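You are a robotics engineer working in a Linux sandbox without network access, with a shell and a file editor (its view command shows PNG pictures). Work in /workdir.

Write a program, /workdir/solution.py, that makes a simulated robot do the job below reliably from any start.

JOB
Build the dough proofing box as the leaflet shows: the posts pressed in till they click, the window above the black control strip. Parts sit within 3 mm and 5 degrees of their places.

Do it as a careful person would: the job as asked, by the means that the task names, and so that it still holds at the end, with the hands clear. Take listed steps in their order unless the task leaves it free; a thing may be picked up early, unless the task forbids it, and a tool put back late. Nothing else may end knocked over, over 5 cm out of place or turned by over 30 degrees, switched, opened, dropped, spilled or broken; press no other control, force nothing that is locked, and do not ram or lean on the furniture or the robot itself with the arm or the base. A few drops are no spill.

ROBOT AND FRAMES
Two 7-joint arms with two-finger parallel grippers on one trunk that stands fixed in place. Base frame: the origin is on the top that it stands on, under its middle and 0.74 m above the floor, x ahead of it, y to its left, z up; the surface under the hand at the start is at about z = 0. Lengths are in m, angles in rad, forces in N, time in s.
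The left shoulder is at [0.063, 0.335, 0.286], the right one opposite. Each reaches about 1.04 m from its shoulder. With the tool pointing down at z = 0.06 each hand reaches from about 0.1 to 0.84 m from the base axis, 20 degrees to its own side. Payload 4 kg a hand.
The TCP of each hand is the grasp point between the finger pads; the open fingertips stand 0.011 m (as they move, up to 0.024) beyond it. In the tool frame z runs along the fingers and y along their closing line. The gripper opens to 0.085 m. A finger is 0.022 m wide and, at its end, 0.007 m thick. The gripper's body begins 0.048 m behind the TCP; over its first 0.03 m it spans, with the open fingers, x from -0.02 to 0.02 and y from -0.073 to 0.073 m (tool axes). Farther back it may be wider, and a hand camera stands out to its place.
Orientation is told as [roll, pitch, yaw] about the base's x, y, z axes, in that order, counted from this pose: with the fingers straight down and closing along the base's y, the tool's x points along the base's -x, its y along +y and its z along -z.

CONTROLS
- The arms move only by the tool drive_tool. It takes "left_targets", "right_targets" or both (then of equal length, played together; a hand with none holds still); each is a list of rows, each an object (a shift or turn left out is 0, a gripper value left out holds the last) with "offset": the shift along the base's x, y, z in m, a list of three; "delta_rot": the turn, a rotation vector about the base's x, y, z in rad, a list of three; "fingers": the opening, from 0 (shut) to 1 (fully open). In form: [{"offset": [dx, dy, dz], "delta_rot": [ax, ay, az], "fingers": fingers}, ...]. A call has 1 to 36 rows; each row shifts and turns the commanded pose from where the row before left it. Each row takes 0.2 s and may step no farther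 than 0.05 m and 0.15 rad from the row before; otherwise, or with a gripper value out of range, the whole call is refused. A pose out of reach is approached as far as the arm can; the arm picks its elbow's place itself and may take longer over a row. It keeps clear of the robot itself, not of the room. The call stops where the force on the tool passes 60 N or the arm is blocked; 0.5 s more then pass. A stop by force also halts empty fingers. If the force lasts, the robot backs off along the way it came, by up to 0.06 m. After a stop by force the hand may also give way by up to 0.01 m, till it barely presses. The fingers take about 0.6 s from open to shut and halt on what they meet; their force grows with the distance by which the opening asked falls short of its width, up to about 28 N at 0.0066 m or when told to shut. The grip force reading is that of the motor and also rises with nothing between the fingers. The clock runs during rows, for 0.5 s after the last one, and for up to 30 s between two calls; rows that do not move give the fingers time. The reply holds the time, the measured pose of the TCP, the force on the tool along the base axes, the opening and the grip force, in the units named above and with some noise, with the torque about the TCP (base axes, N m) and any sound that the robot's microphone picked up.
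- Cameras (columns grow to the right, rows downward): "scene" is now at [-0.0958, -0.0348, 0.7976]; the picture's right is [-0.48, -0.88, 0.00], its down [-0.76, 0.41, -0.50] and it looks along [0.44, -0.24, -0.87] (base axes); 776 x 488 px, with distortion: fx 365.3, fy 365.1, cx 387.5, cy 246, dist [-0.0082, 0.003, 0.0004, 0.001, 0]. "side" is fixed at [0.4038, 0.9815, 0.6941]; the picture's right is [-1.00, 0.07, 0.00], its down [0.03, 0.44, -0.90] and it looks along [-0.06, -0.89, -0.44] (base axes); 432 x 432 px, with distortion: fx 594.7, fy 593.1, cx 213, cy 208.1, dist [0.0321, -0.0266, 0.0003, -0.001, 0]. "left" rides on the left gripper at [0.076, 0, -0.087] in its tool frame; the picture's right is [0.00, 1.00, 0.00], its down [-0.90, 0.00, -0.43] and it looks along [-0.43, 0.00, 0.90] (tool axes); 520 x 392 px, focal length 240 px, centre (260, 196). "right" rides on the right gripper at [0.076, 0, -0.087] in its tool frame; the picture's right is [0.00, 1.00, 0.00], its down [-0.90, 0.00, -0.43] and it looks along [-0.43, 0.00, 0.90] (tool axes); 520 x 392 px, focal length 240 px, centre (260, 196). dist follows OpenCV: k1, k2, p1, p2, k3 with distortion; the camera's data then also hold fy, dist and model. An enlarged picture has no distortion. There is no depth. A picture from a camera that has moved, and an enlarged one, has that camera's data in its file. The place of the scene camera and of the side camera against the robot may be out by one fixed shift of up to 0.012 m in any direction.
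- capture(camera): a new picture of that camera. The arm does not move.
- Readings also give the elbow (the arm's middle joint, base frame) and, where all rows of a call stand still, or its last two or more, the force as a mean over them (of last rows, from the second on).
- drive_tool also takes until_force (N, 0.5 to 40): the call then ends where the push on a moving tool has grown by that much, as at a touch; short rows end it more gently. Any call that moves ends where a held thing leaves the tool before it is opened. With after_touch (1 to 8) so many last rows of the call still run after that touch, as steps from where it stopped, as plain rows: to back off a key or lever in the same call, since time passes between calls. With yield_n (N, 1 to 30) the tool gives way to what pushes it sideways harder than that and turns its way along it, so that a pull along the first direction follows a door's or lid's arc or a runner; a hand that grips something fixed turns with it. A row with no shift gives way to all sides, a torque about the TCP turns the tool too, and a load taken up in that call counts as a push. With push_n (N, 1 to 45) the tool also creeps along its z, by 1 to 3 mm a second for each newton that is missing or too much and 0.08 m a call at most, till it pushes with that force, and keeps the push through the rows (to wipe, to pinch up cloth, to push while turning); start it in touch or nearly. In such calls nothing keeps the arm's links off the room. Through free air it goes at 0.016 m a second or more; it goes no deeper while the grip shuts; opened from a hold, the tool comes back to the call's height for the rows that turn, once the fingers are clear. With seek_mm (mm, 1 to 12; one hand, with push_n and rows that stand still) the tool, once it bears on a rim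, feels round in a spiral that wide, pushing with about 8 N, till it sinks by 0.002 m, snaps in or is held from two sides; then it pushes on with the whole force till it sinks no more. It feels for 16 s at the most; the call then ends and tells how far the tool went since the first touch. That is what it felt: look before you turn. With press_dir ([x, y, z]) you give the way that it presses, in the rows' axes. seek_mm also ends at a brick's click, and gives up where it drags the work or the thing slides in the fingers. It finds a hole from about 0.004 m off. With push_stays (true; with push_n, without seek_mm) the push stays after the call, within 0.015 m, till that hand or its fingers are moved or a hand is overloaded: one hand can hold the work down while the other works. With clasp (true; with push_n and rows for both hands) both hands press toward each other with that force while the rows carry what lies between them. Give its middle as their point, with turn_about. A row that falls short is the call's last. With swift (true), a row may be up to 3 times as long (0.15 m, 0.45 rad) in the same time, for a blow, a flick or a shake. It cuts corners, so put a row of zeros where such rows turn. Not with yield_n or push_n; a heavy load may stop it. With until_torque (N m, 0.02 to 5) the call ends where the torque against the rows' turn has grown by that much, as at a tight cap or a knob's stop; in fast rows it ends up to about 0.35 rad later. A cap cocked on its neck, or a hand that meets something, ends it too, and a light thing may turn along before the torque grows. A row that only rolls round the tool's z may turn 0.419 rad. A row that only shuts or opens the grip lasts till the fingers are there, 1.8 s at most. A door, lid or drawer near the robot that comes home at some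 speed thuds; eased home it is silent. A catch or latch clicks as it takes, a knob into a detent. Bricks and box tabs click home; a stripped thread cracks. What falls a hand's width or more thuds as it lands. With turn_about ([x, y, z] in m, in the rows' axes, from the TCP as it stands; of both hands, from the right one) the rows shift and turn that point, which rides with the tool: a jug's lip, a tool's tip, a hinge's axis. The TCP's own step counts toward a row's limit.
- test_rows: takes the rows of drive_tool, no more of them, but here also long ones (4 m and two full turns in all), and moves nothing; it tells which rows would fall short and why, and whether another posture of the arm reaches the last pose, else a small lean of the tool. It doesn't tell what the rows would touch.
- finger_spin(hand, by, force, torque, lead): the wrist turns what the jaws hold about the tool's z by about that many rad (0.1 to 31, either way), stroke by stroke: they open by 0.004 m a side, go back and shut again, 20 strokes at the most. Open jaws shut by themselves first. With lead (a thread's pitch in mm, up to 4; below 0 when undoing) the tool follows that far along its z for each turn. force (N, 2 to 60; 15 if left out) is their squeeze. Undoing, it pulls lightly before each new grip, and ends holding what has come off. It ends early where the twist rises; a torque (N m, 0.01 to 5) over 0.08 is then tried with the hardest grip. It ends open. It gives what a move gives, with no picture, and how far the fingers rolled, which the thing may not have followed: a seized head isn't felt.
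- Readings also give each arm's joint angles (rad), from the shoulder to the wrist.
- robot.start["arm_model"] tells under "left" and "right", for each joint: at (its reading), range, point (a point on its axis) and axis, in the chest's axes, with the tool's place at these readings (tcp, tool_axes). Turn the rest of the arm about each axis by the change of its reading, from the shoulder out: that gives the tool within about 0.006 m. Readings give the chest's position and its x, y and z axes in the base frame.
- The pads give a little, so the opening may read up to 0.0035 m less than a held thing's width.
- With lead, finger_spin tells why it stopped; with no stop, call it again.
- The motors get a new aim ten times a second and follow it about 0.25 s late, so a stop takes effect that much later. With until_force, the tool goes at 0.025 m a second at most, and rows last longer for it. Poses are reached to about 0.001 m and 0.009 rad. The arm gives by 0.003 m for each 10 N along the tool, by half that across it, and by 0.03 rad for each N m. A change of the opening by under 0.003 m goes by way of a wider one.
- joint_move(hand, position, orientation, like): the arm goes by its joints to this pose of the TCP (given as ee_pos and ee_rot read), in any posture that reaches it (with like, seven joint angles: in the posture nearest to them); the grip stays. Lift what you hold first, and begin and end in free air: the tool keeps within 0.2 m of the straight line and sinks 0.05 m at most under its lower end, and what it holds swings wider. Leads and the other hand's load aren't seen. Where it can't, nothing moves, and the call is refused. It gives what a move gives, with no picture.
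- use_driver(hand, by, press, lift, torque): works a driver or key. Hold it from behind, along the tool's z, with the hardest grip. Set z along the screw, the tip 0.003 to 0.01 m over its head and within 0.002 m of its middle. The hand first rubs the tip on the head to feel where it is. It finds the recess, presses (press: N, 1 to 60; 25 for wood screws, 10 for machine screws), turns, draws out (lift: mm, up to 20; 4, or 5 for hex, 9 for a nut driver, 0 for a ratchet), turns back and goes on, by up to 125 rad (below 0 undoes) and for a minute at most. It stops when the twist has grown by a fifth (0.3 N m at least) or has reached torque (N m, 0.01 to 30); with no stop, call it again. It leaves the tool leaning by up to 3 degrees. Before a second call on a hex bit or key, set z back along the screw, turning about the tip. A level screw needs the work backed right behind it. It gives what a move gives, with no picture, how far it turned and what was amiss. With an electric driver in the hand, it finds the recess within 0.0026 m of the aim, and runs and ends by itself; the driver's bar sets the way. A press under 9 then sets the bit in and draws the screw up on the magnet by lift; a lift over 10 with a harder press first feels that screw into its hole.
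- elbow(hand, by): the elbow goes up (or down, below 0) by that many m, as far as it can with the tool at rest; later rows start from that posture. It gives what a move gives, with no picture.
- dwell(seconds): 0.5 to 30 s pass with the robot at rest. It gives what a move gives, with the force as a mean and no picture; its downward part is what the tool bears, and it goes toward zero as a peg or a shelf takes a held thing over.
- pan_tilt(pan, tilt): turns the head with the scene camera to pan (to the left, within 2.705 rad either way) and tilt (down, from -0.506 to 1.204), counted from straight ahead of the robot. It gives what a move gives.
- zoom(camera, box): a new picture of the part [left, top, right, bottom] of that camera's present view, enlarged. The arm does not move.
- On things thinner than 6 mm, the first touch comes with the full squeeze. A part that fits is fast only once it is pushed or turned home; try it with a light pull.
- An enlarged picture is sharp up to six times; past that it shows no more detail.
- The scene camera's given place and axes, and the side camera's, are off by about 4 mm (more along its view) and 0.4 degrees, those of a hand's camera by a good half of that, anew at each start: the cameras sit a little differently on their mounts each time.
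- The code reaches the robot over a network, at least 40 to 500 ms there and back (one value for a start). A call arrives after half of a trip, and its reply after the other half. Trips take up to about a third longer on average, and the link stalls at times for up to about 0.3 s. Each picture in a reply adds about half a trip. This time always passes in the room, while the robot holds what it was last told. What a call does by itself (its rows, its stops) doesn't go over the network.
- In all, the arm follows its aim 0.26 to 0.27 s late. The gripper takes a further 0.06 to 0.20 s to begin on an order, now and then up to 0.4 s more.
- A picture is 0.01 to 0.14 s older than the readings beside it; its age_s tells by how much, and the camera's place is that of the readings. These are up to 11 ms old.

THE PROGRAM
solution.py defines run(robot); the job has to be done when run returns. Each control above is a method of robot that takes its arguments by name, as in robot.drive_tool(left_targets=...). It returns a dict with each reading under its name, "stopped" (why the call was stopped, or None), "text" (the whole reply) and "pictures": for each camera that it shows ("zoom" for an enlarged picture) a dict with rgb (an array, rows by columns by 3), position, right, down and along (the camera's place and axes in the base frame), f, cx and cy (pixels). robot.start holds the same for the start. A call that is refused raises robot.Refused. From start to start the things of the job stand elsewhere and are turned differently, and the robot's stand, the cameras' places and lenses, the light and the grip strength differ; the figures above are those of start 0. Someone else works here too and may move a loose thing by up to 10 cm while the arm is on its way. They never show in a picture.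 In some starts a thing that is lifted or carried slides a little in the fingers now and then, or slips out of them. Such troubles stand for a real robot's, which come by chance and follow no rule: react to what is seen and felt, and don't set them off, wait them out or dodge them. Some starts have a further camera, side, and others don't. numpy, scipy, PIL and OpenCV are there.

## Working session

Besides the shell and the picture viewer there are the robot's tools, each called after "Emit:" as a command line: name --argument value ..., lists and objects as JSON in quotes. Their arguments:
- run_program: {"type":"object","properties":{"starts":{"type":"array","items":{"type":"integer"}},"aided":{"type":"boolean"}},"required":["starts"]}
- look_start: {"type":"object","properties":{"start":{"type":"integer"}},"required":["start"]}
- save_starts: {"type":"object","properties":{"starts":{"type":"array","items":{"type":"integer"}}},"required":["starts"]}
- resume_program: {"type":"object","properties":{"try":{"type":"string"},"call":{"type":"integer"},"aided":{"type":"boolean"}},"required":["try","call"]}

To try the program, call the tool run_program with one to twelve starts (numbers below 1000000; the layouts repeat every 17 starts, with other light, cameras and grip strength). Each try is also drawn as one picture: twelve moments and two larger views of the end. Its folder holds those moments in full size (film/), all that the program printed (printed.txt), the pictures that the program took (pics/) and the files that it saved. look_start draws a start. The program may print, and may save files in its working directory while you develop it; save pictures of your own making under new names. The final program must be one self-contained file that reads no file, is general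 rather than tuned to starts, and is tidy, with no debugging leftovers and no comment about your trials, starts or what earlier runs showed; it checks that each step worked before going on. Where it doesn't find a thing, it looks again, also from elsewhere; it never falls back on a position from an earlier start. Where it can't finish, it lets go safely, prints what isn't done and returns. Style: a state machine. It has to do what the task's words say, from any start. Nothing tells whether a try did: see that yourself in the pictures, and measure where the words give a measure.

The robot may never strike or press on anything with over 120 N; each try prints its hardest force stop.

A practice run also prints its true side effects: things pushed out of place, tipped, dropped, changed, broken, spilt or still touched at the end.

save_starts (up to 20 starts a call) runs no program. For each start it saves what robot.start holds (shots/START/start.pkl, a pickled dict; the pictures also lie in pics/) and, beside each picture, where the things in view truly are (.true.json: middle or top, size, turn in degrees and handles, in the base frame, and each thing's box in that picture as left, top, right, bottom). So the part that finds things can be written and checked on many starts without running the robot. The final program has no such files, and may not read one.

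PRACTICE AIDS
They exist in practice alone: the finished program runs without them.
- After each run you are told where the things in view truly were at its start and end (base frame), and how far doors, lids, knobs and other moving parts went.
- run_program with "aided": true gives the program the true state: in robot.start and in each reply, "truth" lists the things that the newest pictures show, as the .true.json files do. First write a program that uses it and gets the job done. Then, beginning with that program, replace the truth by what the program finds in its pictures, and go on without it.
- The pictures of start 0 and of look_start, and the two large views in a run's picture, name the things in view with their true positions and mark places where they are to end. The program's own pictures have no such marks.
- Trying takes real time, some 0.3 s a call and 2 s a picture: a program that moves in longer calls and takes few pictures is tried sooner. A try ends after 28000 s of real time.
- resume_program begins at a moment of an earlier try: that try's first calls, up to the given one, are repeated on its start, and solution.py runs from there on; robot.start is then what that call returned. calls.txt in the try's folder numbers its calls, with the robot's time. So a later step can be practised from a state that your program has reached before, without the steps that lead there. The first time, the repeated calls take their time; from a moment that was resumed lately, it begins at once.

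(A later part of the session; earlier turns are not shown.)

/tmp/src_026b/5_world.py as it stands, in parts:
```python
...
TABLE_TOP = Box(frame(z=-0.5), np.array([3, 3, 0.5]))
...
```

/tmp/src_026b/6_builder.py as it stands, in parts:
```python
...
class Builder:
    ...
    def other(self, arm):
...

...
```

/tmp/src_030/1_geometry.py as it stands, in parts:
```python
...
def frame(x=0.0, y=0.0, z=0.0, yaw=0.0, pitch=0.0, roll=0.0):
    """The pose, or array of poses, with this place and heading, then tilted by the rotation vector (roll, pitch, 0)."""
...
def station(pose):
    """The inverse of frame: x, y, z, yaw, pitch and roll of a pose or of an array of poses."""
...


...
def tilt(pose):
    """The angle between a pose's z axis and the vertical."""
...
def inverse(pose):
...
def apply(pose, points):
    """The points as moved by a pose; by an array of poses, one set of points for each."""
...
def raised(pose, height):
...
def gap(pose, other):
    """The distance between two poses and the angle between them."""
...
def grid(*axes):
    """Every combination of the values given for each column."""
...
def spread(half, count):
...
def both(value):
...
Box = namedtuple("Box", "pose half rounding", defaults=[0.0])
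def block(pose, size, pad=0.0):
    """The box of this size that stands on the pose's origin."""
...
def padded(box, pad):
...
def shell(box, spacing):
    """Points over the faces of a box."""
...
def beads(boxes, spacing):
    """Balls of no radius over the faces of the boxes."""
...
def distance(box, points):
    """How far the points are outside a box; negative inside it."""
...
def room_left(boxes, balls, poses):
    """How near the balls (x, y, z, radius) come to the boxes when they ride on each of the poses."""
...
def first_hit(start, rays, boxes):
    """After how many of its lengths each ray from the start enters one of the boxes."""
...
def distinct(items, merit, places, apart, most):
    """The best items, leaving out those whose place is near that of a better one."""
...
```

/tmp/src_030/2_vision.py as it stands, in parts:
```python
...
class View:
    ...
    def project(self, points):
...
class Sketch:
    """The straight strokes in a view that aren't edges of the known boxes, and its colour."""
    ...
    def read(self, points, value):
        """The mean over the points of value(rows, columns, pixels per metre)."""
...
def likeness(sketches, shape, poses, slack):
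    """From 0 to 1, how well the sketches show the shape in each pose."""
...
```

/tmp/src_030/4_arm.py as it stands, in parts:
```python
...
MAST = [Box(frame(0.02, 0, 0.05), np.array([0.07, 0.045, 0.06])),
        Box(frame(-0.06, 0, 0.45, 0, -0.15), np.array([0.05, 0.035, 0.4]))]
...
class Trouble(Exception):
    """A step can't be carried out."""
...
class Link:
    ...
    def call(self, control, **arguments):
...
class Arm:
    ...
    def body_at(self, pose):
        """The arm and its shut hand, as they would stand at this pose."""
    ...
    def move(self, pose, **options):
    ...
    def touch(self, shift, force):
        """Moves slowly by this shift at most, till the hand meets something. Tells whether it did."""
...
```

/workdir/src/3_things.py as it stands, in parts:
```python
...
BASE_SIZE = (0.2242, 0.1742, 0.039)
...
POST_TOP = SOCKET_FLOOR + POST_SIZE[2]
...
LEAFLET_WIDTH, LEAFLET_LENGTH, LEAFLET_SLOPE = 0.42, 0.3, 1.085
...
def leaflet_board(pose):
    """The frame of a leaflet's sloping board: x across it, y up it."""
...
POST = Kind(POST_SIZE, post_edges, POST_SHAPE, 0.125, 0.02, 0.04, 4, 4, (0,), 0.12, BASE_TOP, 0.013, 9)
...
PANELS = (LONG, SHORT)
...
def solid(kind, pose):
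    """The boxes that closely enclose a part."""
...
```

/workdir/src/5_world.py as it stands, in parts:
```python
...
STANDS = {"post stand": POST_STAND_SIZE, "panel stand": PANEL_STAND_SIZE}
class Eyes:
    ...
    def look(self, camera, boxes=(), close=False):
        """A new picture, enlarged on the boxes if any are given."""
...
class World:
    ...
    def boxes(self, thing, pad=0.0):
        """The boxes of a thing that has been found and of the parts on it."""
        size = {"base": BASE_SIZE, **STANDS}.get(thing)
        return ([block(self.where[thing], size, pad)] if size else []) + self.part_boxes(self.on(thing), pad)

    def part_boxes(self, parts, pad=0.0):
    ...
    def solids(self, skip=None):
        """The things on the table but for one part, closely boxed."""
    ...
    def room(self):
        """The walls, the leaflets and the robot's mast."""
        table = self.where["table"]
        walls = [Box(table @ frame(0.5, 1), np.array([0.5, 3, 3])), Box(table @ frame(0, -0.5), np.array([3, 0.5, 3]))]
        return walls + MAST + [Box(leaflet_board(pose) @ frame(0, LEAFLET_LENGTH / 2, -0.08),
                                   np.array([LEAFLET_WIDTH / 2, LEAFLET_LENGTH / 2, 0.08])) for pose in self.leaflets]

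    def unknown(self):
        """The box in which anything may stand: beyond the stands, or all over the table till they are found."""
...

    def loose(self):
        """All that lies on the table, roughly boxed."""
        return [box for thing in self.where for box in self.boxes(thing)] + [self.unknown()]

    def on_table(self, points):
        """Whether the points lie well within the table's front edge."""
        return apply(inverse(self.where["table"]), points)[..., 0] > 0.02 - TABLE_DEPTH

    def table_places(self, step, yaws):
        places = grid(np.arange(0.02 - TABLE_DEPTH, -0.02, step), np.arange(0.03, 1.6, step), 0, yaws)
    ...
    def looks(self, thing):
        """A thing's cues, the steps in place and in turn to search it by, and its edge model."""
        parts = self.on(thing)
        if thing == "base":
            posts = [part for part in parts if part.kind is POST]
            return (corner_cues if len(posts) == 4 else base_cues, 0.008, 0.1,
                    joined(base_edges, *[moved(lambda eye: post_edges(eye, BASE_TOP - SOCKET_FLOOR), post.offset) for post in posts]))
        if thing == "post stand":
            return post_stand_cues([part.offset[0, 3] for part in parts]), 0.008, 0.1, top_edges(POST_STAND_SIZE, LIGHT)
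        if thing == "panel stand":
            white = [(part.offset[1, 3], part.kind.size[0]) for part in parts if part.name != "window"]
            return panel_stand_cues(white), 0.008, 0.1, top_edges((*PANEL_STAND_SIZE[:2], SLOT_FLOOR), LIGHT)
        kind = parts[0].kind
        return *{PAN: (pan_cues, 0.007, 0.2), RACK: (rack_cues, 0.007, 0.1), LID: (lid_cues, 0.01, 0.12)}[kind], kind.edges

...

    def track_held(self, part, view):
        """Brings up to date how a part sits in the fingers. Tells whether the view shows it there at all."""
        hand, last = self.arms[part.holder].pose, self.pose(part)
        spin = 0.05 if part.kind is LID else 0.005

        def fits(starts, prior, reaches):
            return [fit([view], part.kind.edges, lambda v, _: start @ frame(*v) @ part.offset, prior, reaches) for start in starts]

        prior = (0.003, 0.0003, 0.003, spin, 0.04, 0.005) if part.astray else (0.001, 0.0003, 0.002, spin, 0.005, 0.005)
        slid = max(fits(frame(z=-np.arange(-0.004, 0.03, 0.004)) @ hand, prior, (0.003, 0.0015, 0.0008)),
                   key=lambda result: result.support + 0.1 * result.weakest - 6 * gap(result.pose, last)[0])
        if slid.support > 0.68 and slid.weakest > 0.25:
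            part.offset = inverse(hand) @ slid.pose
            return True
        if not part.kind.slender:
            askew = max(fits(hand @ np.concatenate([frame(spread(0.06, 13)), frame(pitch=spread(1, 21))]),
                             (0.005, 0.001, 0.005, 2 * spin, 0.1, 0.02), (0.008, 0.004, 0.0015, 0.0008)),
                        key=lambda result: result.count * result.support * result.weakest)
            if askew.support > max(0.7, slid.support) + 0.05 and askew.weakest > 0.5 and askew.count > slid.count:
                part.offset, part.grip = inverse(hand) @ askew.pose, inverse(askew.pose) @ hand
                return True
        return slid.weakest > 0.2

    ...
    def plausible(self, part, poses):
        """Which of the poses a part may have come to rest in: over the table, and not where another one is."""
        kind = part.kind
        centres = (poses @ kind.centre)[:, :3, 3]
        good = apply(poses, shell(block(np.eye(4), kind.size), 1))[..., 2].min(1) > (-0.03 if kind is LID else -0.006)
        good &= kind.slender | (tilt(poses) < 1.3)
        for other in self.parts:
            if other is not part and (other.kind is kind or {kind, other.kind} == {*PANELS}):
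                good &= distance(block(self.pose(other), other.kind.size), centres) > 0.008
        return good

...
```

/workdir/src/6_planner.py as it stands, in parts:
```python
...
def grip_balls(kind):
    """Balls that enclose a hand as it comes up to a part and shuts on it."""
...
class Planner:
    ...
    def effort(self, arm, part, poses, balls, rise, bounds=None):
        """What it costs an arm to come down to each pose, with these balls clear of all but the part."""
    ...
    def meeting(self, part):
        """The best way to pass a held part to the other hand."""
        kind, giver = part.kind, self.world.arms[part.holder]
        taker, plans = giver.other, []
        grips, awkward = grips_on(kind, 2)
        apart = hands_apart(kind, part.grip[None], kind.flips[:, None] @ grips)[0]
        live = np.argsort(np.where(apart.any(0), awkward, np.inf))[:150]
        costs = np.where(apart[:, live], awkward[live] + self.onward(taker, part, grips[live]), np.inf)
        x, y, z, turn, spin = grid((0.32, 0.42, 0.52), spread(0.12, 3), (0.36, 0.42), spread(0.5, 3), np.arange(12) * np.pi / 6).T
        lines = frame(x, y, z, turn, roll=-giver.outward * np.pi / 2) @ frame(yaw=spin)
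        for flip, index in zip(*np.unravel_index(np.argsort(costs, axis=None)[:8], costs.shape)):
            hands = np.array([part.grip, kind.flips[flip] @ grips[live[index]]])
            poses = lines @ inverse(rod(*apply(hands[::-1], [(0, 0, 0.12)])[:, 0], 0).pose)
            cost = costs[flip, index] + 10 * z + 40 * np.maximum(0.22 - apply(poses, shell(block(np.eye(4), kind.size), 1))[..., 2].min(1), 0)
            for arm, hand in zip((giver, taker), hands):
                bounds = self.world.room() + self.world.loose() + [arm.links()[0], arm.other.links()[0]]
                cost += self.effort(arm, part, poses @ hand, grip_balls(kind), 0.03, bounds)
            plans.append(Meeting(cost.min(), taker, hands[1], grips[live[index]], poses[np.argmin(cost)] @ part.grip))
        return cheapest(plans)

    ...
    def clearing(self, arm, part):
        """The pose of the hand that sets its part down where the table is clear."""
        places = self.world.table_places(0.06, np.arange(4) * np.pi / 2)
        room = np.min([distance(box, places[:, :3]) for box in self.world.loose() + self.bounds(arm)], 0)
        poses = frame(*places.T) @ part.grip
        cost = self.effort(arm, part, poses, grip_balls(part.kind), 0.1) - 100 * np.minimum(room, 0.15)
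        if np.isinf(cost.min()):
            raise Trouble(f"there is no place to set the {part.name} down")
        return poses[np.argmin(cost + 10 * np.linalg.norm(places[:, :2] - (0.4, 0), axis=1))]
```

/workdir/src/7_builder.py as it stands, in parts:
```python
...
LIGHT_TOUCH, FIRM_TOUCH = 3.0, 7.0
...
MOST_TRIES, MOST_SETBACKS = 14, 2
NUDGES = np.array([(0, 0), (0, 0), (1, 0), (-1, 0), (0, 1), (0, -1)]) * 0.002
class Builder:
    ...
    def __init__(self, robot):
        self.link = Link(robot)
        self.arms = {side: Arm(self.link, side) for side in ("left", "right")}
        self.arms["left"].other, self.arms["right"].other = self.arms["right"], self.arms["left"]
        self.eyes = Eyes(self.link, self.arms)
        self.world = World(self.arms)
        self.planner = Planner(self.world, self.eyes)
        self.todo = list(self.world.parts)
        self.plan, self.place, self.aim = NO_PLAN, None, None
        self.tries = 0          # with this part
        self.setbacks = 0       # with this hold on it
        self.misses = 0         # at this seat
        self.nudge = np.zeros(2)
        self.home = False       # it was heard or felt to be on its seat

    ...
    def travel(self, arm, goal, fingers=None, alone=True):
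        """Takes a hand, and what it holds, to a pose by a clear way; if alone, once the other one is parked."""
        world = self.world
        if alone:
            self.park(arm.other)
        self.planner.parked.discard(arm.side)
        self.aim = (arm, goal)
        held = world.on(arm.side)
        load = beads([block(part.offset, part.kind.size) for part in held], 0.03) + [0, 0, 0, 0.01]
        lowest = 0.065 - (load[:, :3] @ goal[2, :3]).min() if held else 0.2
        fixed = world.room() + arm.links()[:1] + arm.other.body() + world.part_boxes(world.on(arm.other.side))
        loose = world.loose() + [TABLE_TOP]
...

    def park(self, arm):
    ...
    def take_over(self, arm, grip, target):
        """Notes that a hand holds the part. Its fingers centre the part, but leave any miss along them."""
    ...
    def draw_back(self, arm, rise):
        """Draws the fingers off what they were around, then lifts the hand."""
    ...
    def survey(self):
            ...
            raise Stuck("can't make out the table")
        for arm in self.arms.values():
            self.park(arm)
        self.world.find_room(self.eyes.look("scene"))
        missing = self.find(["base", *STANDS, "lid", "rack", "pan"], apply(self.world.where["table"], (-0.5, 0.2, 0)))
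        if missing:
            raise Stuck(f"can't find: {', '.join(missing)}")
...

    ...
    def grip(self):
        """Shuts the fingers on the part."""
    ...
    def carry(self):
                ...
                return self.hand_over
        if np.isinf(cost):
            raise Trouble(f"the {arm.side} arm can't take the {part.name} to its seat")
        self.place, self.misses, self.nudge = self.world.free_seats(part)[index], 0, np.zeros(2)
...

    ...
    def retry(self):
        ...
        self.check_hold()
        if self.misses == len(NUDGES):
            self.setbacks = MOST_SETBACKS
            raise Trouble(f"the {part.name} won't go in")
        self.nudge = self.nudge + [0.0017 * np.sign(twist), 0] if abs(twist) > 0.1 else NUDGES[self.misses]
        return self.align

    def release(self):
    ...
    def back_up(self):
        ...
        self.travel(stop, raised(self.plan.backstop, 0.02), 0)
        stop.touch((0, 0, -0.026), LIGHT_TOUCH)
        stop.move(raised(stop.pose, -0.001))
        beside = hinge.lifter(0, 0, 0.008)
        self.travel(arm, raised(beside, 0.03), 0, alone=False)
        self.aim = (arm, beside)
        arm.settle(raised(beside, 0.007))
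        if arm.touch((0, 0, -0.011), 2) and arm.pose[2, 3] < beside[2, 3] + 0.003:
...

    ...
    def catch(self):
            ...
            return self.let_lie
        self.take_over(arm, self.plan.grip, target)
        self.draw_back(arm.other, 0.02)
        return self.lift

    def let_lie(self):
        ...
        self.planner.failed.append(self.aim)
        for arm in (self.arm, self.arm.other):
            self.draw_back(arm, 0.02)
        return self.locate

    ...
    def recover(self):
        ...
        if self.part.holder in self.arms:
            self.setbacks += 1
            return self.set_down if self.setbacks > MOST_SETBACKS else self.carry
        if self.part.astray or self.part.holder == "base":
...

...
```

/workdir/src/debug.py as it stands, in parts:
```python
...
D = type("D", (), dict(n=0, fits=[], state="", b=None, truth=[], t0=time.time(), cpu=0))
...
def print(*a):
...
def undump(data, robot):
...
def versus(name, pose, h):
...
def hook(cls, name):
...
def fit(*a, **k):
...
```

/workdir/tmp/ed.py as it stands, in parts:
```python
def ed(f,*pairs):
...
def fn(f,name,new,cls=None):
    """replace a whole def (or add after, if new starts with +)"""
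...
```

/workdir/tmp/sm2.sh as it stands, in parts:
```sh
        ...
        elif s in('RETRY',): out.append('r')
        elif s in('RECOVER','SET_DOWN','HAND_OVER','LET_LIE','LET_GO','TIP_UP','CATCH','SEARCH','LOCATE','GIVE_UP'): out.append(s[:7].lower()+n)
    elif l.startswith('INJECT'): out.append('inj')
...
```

```bash
cd /workdir; cat > /tmp/e.py <<'E'
exec(open('/workdir/tmp/ed.py').read())
fn('5_world.py','track_held','''+
    def slip_of(self, part, view):
        """How far a held panel that faces the camera is from where it is thought to be: along, up and turned."""
        kind = part.kind
        middle, foot = self.pose(part) @ kind.centre, inverse(kind.centre)
        slips = grid(spread(0.032, 17), 0, spread(0.032, 17) - 0.008, 0, spread(0.3, 17))
        merit = likeness([Sketch(view, self.solids(part), kind.shape)], kind.shape, middle @ frame(*slips.T) @ foot, 0.003)
        best = max((fit([view], kind.edges, lambda v, _: middle @ frame(*slip) @ frame(*v) @ foot,
                        (0.004, 0.01, 0.004, 0.01, 0.04, 0.01), (0.005, 0.003, 0.0015))
                    for slip in distinct(slips, merit, slips * [1, 1, 1, 1, 0.08], 0.007, 6)), key=lambda result: result.count)
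        sound = best.support > 0.6 and best.weakest > 0.4 and best.count > 60
        return station(inverse(middle) @ best.pose @ kind.centre)[::2] if sound else None
''')
ed('5_world.py',
'''        good &= kind.slender | (tilt(poses) < 1.3)
''','''        good &= kind.slender | (tilt(poses) < 1.3)
        for pictured in self.leaflet_boxes():
            good &= distance(pictured, centres) > 0.025
''',
'''        return walls + MAST + [Box(leaflet_board(pose) @ frame(0, LEAFLET_LENGTH / 2, -0.08),
                                   np.array([LEAFLET_WIDTH / 2, LEAFLET_LENGTH / 2, 0.08])) for pose in self.leaflets]
''','''        return walls + MAST + self.leaflet_boxes()

    def leaflet_boxes(self):
        return [Box(leaflet_board(pose) @ frame(0, LEAFLET_LENGTH / 2, -0.08),
                    np.array([LEAFLET_WIDTH / 2, LEAFLET_LENGTH / 2, 0.08])) for pose in self.leaflets]
''',
'''over the table, and not where another one is."""''','''over the table, not on a leaflet or where another one is."""''',
'''        size = {"base": BASE_SIZE, **STANDS}.get(thing)
        return''','''        size = {"base": BASE_SIZE, **STANDS}.get(thing)
        return''')
fn('5_world.py','loose','''
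    def loose(self):
        """All that lies on the table, roughly boxed. Once its posts stand, the base counts as a closed box."""
        closed = [block(self.where["base"], (*BASE_SIZE[:2], POST_TOP))] if self.posts_stand() else []
        return [box for thing in self.where for box in self.boxes(thing)] + closed + [self.unknown()]

    def posts_stand(self):
        return all(part.holder == "base" for part in self.parts if part.kind is POST)
''')
ed('5_world.py','corner_cues if len(posts) == 4 else base_cues','corner_cues if self.posts_stand() else base_cues')
ed('6_planner.py',
'''            cost = costs[flip, index] + 10 * z + 40 * np.maximum(0.22 - apply(poses, shell(block(np.eye(4), kind.size), 1))[..., 2].min(1), 0)
''','''            cost = costs[flip, index] + 10 * z + self.crowding(part, poses, [TABLE_TOP])
''',
'''        cost = self.effort(arm, part, poses, grip_balls(part.kind), 0.1) - 100 * np.minimum(room, 0.15)
''','''        cost = self.effort(arm, part, poses, grip_balls(part.kind), 0.1) - 100 * np.minimum(room, 0.15)
        cost += self.crowding(part, frame(*places.T), [arm.links()[0]])
''')
fn('6_planner.py','effort','''+
    def crowding(self, part, poses, boxes):
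        """What it costs to hold a part in each pose, by how near it comes to the room, the things and these boxes."""
        room = room_left(self.world.room() + self.world.loose() + boxes, beads(solid(part.kind, np.eye(4)), 0.04), poses)
        return np.where(room < 0.015, np.inf, 100 * np.maximum(0.05 - room, 0))
''')
fn('6_planner.py','way_up','''+
    def showing(self, arm, part):
        """Two poses of the hand that hold a panel upright in one place, with either face to the head's camera."""
        view = self.eyes.view("scene", self.eyes.whole["scene"])
        x, y, z, turn = grid((0.28, 0.35, 0.42, 0.49), arm.shoulder[1] + spread(0.32, 9), (0.2, 0.26), spread(0.4, 3)).T
        places = frame(x, y, z, np.arctan2(y - view.eye[1], x - view.eye[0]) + turn + np.c_[both(np.pi / 2)])
        hands, corners = places @ inverse(part.offset), apply(places[0], shell(block(np.eye(4), part.kind.size), 0.06))
        off_centre = np.abs(view.project(corners) / view.centre - 1).max((1, 2))
        cost = self.effort(arm, part, hands, grip_balls(part.kind), 0.02).sum(0) + self.crowding(part, places[0], [])
        cost += np.where(off_centre < 0.85, 2 * np.abs(turn) + 3 * np.linalg.norm(places[0, :, :2, 3] - arm.pose[:2, 3], axis=1), np.inf)
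        best = np.argsort(cost)[:30]
        for index in best:
            links = self.at_rest[arm.other.side] + [padded(box, 0.01) for hand in hands[:, index] for box in arm.body_at(hand)[:4]]
            cost[index] += 20 * np.isfinite(first_hit(view.eye, corners[index] - view.eye, links)).mean()
        index = best[np.argmin(cost[best])]
        return sorted(hands[:, index], key=lambda hand: gap(hand, arm.pose)[1]) if np.isfinite(cost[index]) else []
''')
ed('7_builder.py',
'''        if alone:
            self.park(arm.other)
''','''        if alone:
            self.make_way(arm)
''',
'''        self.home = False       # it was heard''','''        self.unsure = False     # a panel may sit askew in the fingers
        self.home = False       # it was heard''',
'''        self.setbacks = 0
        self.part.holder, self''','''        self.setbacks, self.unsure = 0, self.part.astray
        self.part.holder, self''',
'''        if np.isinf(cost):
            raise Trouble(f"the {arm.side} arm can't take''','''        if self.unsure and part.kind in PANELS:
            return self.inspect
        if np.isinf(cost):
            raise Trouble(f"the {arm.side} arm can't take''',
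'''        if self.misses == len(NUDGES):
            self.setbacks = MOST_SETBACKS
            raise Trouble(f"the {part.name} won't go in")
''','''        if self.misses == len(NUDGES):
            self.setbacks = MOST_SETBACKS
            raise Trouble(f"the {part.name} won't go in")
        if self.misses == 2 and part.kind in PANELS and not self.setbacks:
            raise Trouble(f"the {part.name} may have slid in the fingers")
''',
'''            self.setbacks += 1
''','''            self.setbacks, self.unsure = self.setbacks + 1, True
''',
'''        self.take_over(arm, self.plan.grip, target)
        self.draw_back(arm.other, 0.02)
''','''        self.take_over(arm, self.plan.grip, target)
''',
'''        stop.touch((0, 0, -0.026), LIGHT_TOUCH)
        stop.move(raised(stop.pose, -0.001))
''','''        stop.touch((0, 0, -0.026), LIGHT_TOUCH)
        if stop.pose[2, 3] > self.plan.backstop[2, 3] + 0.003:
            self.planner.failed.append(self.aim)
            return self.locate
        stop.move(raised(stop.pose, -0.001))
''',
'''        for arm in (self.arm, self.arm.other):
            self.draw_back(arm, 0.02)
        return self.locate''','''        self.draw_back(self.arm, 0.02)
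        self.park(self.arm)
        return self.locate''',
'''            for arm in self.arms.values():
                self.park(arm)


def run''','''            self.make_way(self.arms["left"])
            self.park(self.arms["left"])


def run''')
fn('7_builder.py','park','''+
    def make_way(self, arm):
        """Parks the other arm; where this one is in its way, this one first."""
        try:
            self.park(arm.other)
        except Trouble:
            self.park(arm)
            self.park(arm.other)
''')
fn('7_builder.py','carry','''+
    def inspect(self):
        """Shows both faces of a panel to the head, to see how it sits in the fingers. The camera's own error cancels."""
        part, arm, world = self.part, self.arm, self.world
        self.unsure, slips = False, []
        for pose in self.planner.showing(arm, part):
            self.travel(arm, pose)
            self.link.call("dwell", seconds=0.5)
            slips.append(world.slip_of(part, self.eyes.look("scene", world.part_boxes([part], 0.035))))
        if len(slips) == 2 and all(slip is not None for slip in slips) and np.less(np.ptp(slips, axis=0), (0.04, 0.006, 0.05)).all():
            along, _, turned = np.mean(slips, 0)
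            part.offset = part.offset @ part.kind.centre @ frame(along, pitch=turned) @ inverse(part.kind.centre)
            part.grip = inverse(part.offset)
        return self.carry
''')
E
python3 /tmp/e.py; cat >> src/debug.py <<'E'
@hook(World, "slip_of")
def _(old, self, part, view):
    D.fits = []; r = old(self, part, view); f = max(D.fits, key=lambda f: f.count)
    print("    #%d slip" % D.n, None if r is None else np.round(r * [1e3, 1e3, 57.3], 1), "%.2f/%d w%.2f" % (f.support, f.count, f.weakest), versus(part.name, self.pose(part), part.kind.size[2])); return r
E
sed -i "s/'SEARCH','LOCATE'/'SEARCH','INSPECT','LOCATE'/" tmp/sm2.sh
cat > /tmp/t.py <<'E'
exec(open('/workdir/tmp/st.py').read())
import collections
R=[]
for f in sorted(glob.glob('/workdir/runs/032*/s*_carry.pk'))[::4]:
    b,_=undump(open(f,'rb').read(),None)
    if b.part.kind not in PANELS or b.part.grip[2,3]<0.09: continue
    t=time.time(); h=b.planner.showing(b.arm,b.part); R.append('%s%s %s'%(f.split('start')[1][:2],b.arm.side[0],'%.2f %.2f %.2f'%tuple(h[0][:3,3]) if h else 'NONE'))
print(' | '.join(R),time.time()-t)
E
python3 /tmp/t.py
```

```text
Traceback (most recent call last):
  File "/tmp/t.py", line 7, in <module>
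    t=time.time(); h=b.planner.showing(b.arm,b.part); R.append('%s%s %s'%(f.split('start')[1][:2],b.arm.side[0],'%.2f %.2f %.2f'%tuple(h[0][:3,3]) if h else 'NONE'))
                     ~~~~~~~~~~~~~~~~~^^^^^^^^^^^^^^
  File "<string>", line 1750, in showing
  File "<string>", line 2470, in new
  File "<string>", line 2488, in _
AttributeError: 'NoneType' object has no attribute 'start'
```

```bash
cd /workdir; ls; wc src/*; cat build.sh
```

```text
build.sh
pics
runs
shots
solution.py
src
start0
tmp
   180    962   6823 src/1_geometry.py
   363   2237  19044 src/2_vision.py
   340   2076  16008 src/3_things.py
   317   1837  16107 src/4_arm.py
   310   2098  17692 src/5_world.py
   316   2440  19902 src/6_planner.py
   592   2817  28376 src/7_builder.py
   134   1135   9356 src/debug.py
  2552  15602 133308 total
#!/bin/bash
# build.sh [clean | extra.py [state.pk]]
cd /workdir; cat src/[1-9]_*.py > solution.py
if [ "$1" != clean ]; then cat src/debug.py >> solution.py
  for a in "$@"; do case $a in *.py) cat $a >> solution.py;; *.pk) echo "RESUME = '$(base64 -w0 $a)'" >> solution.py;; esac; done
fi
python3 -c "import solution" && wc -l solution.py
```

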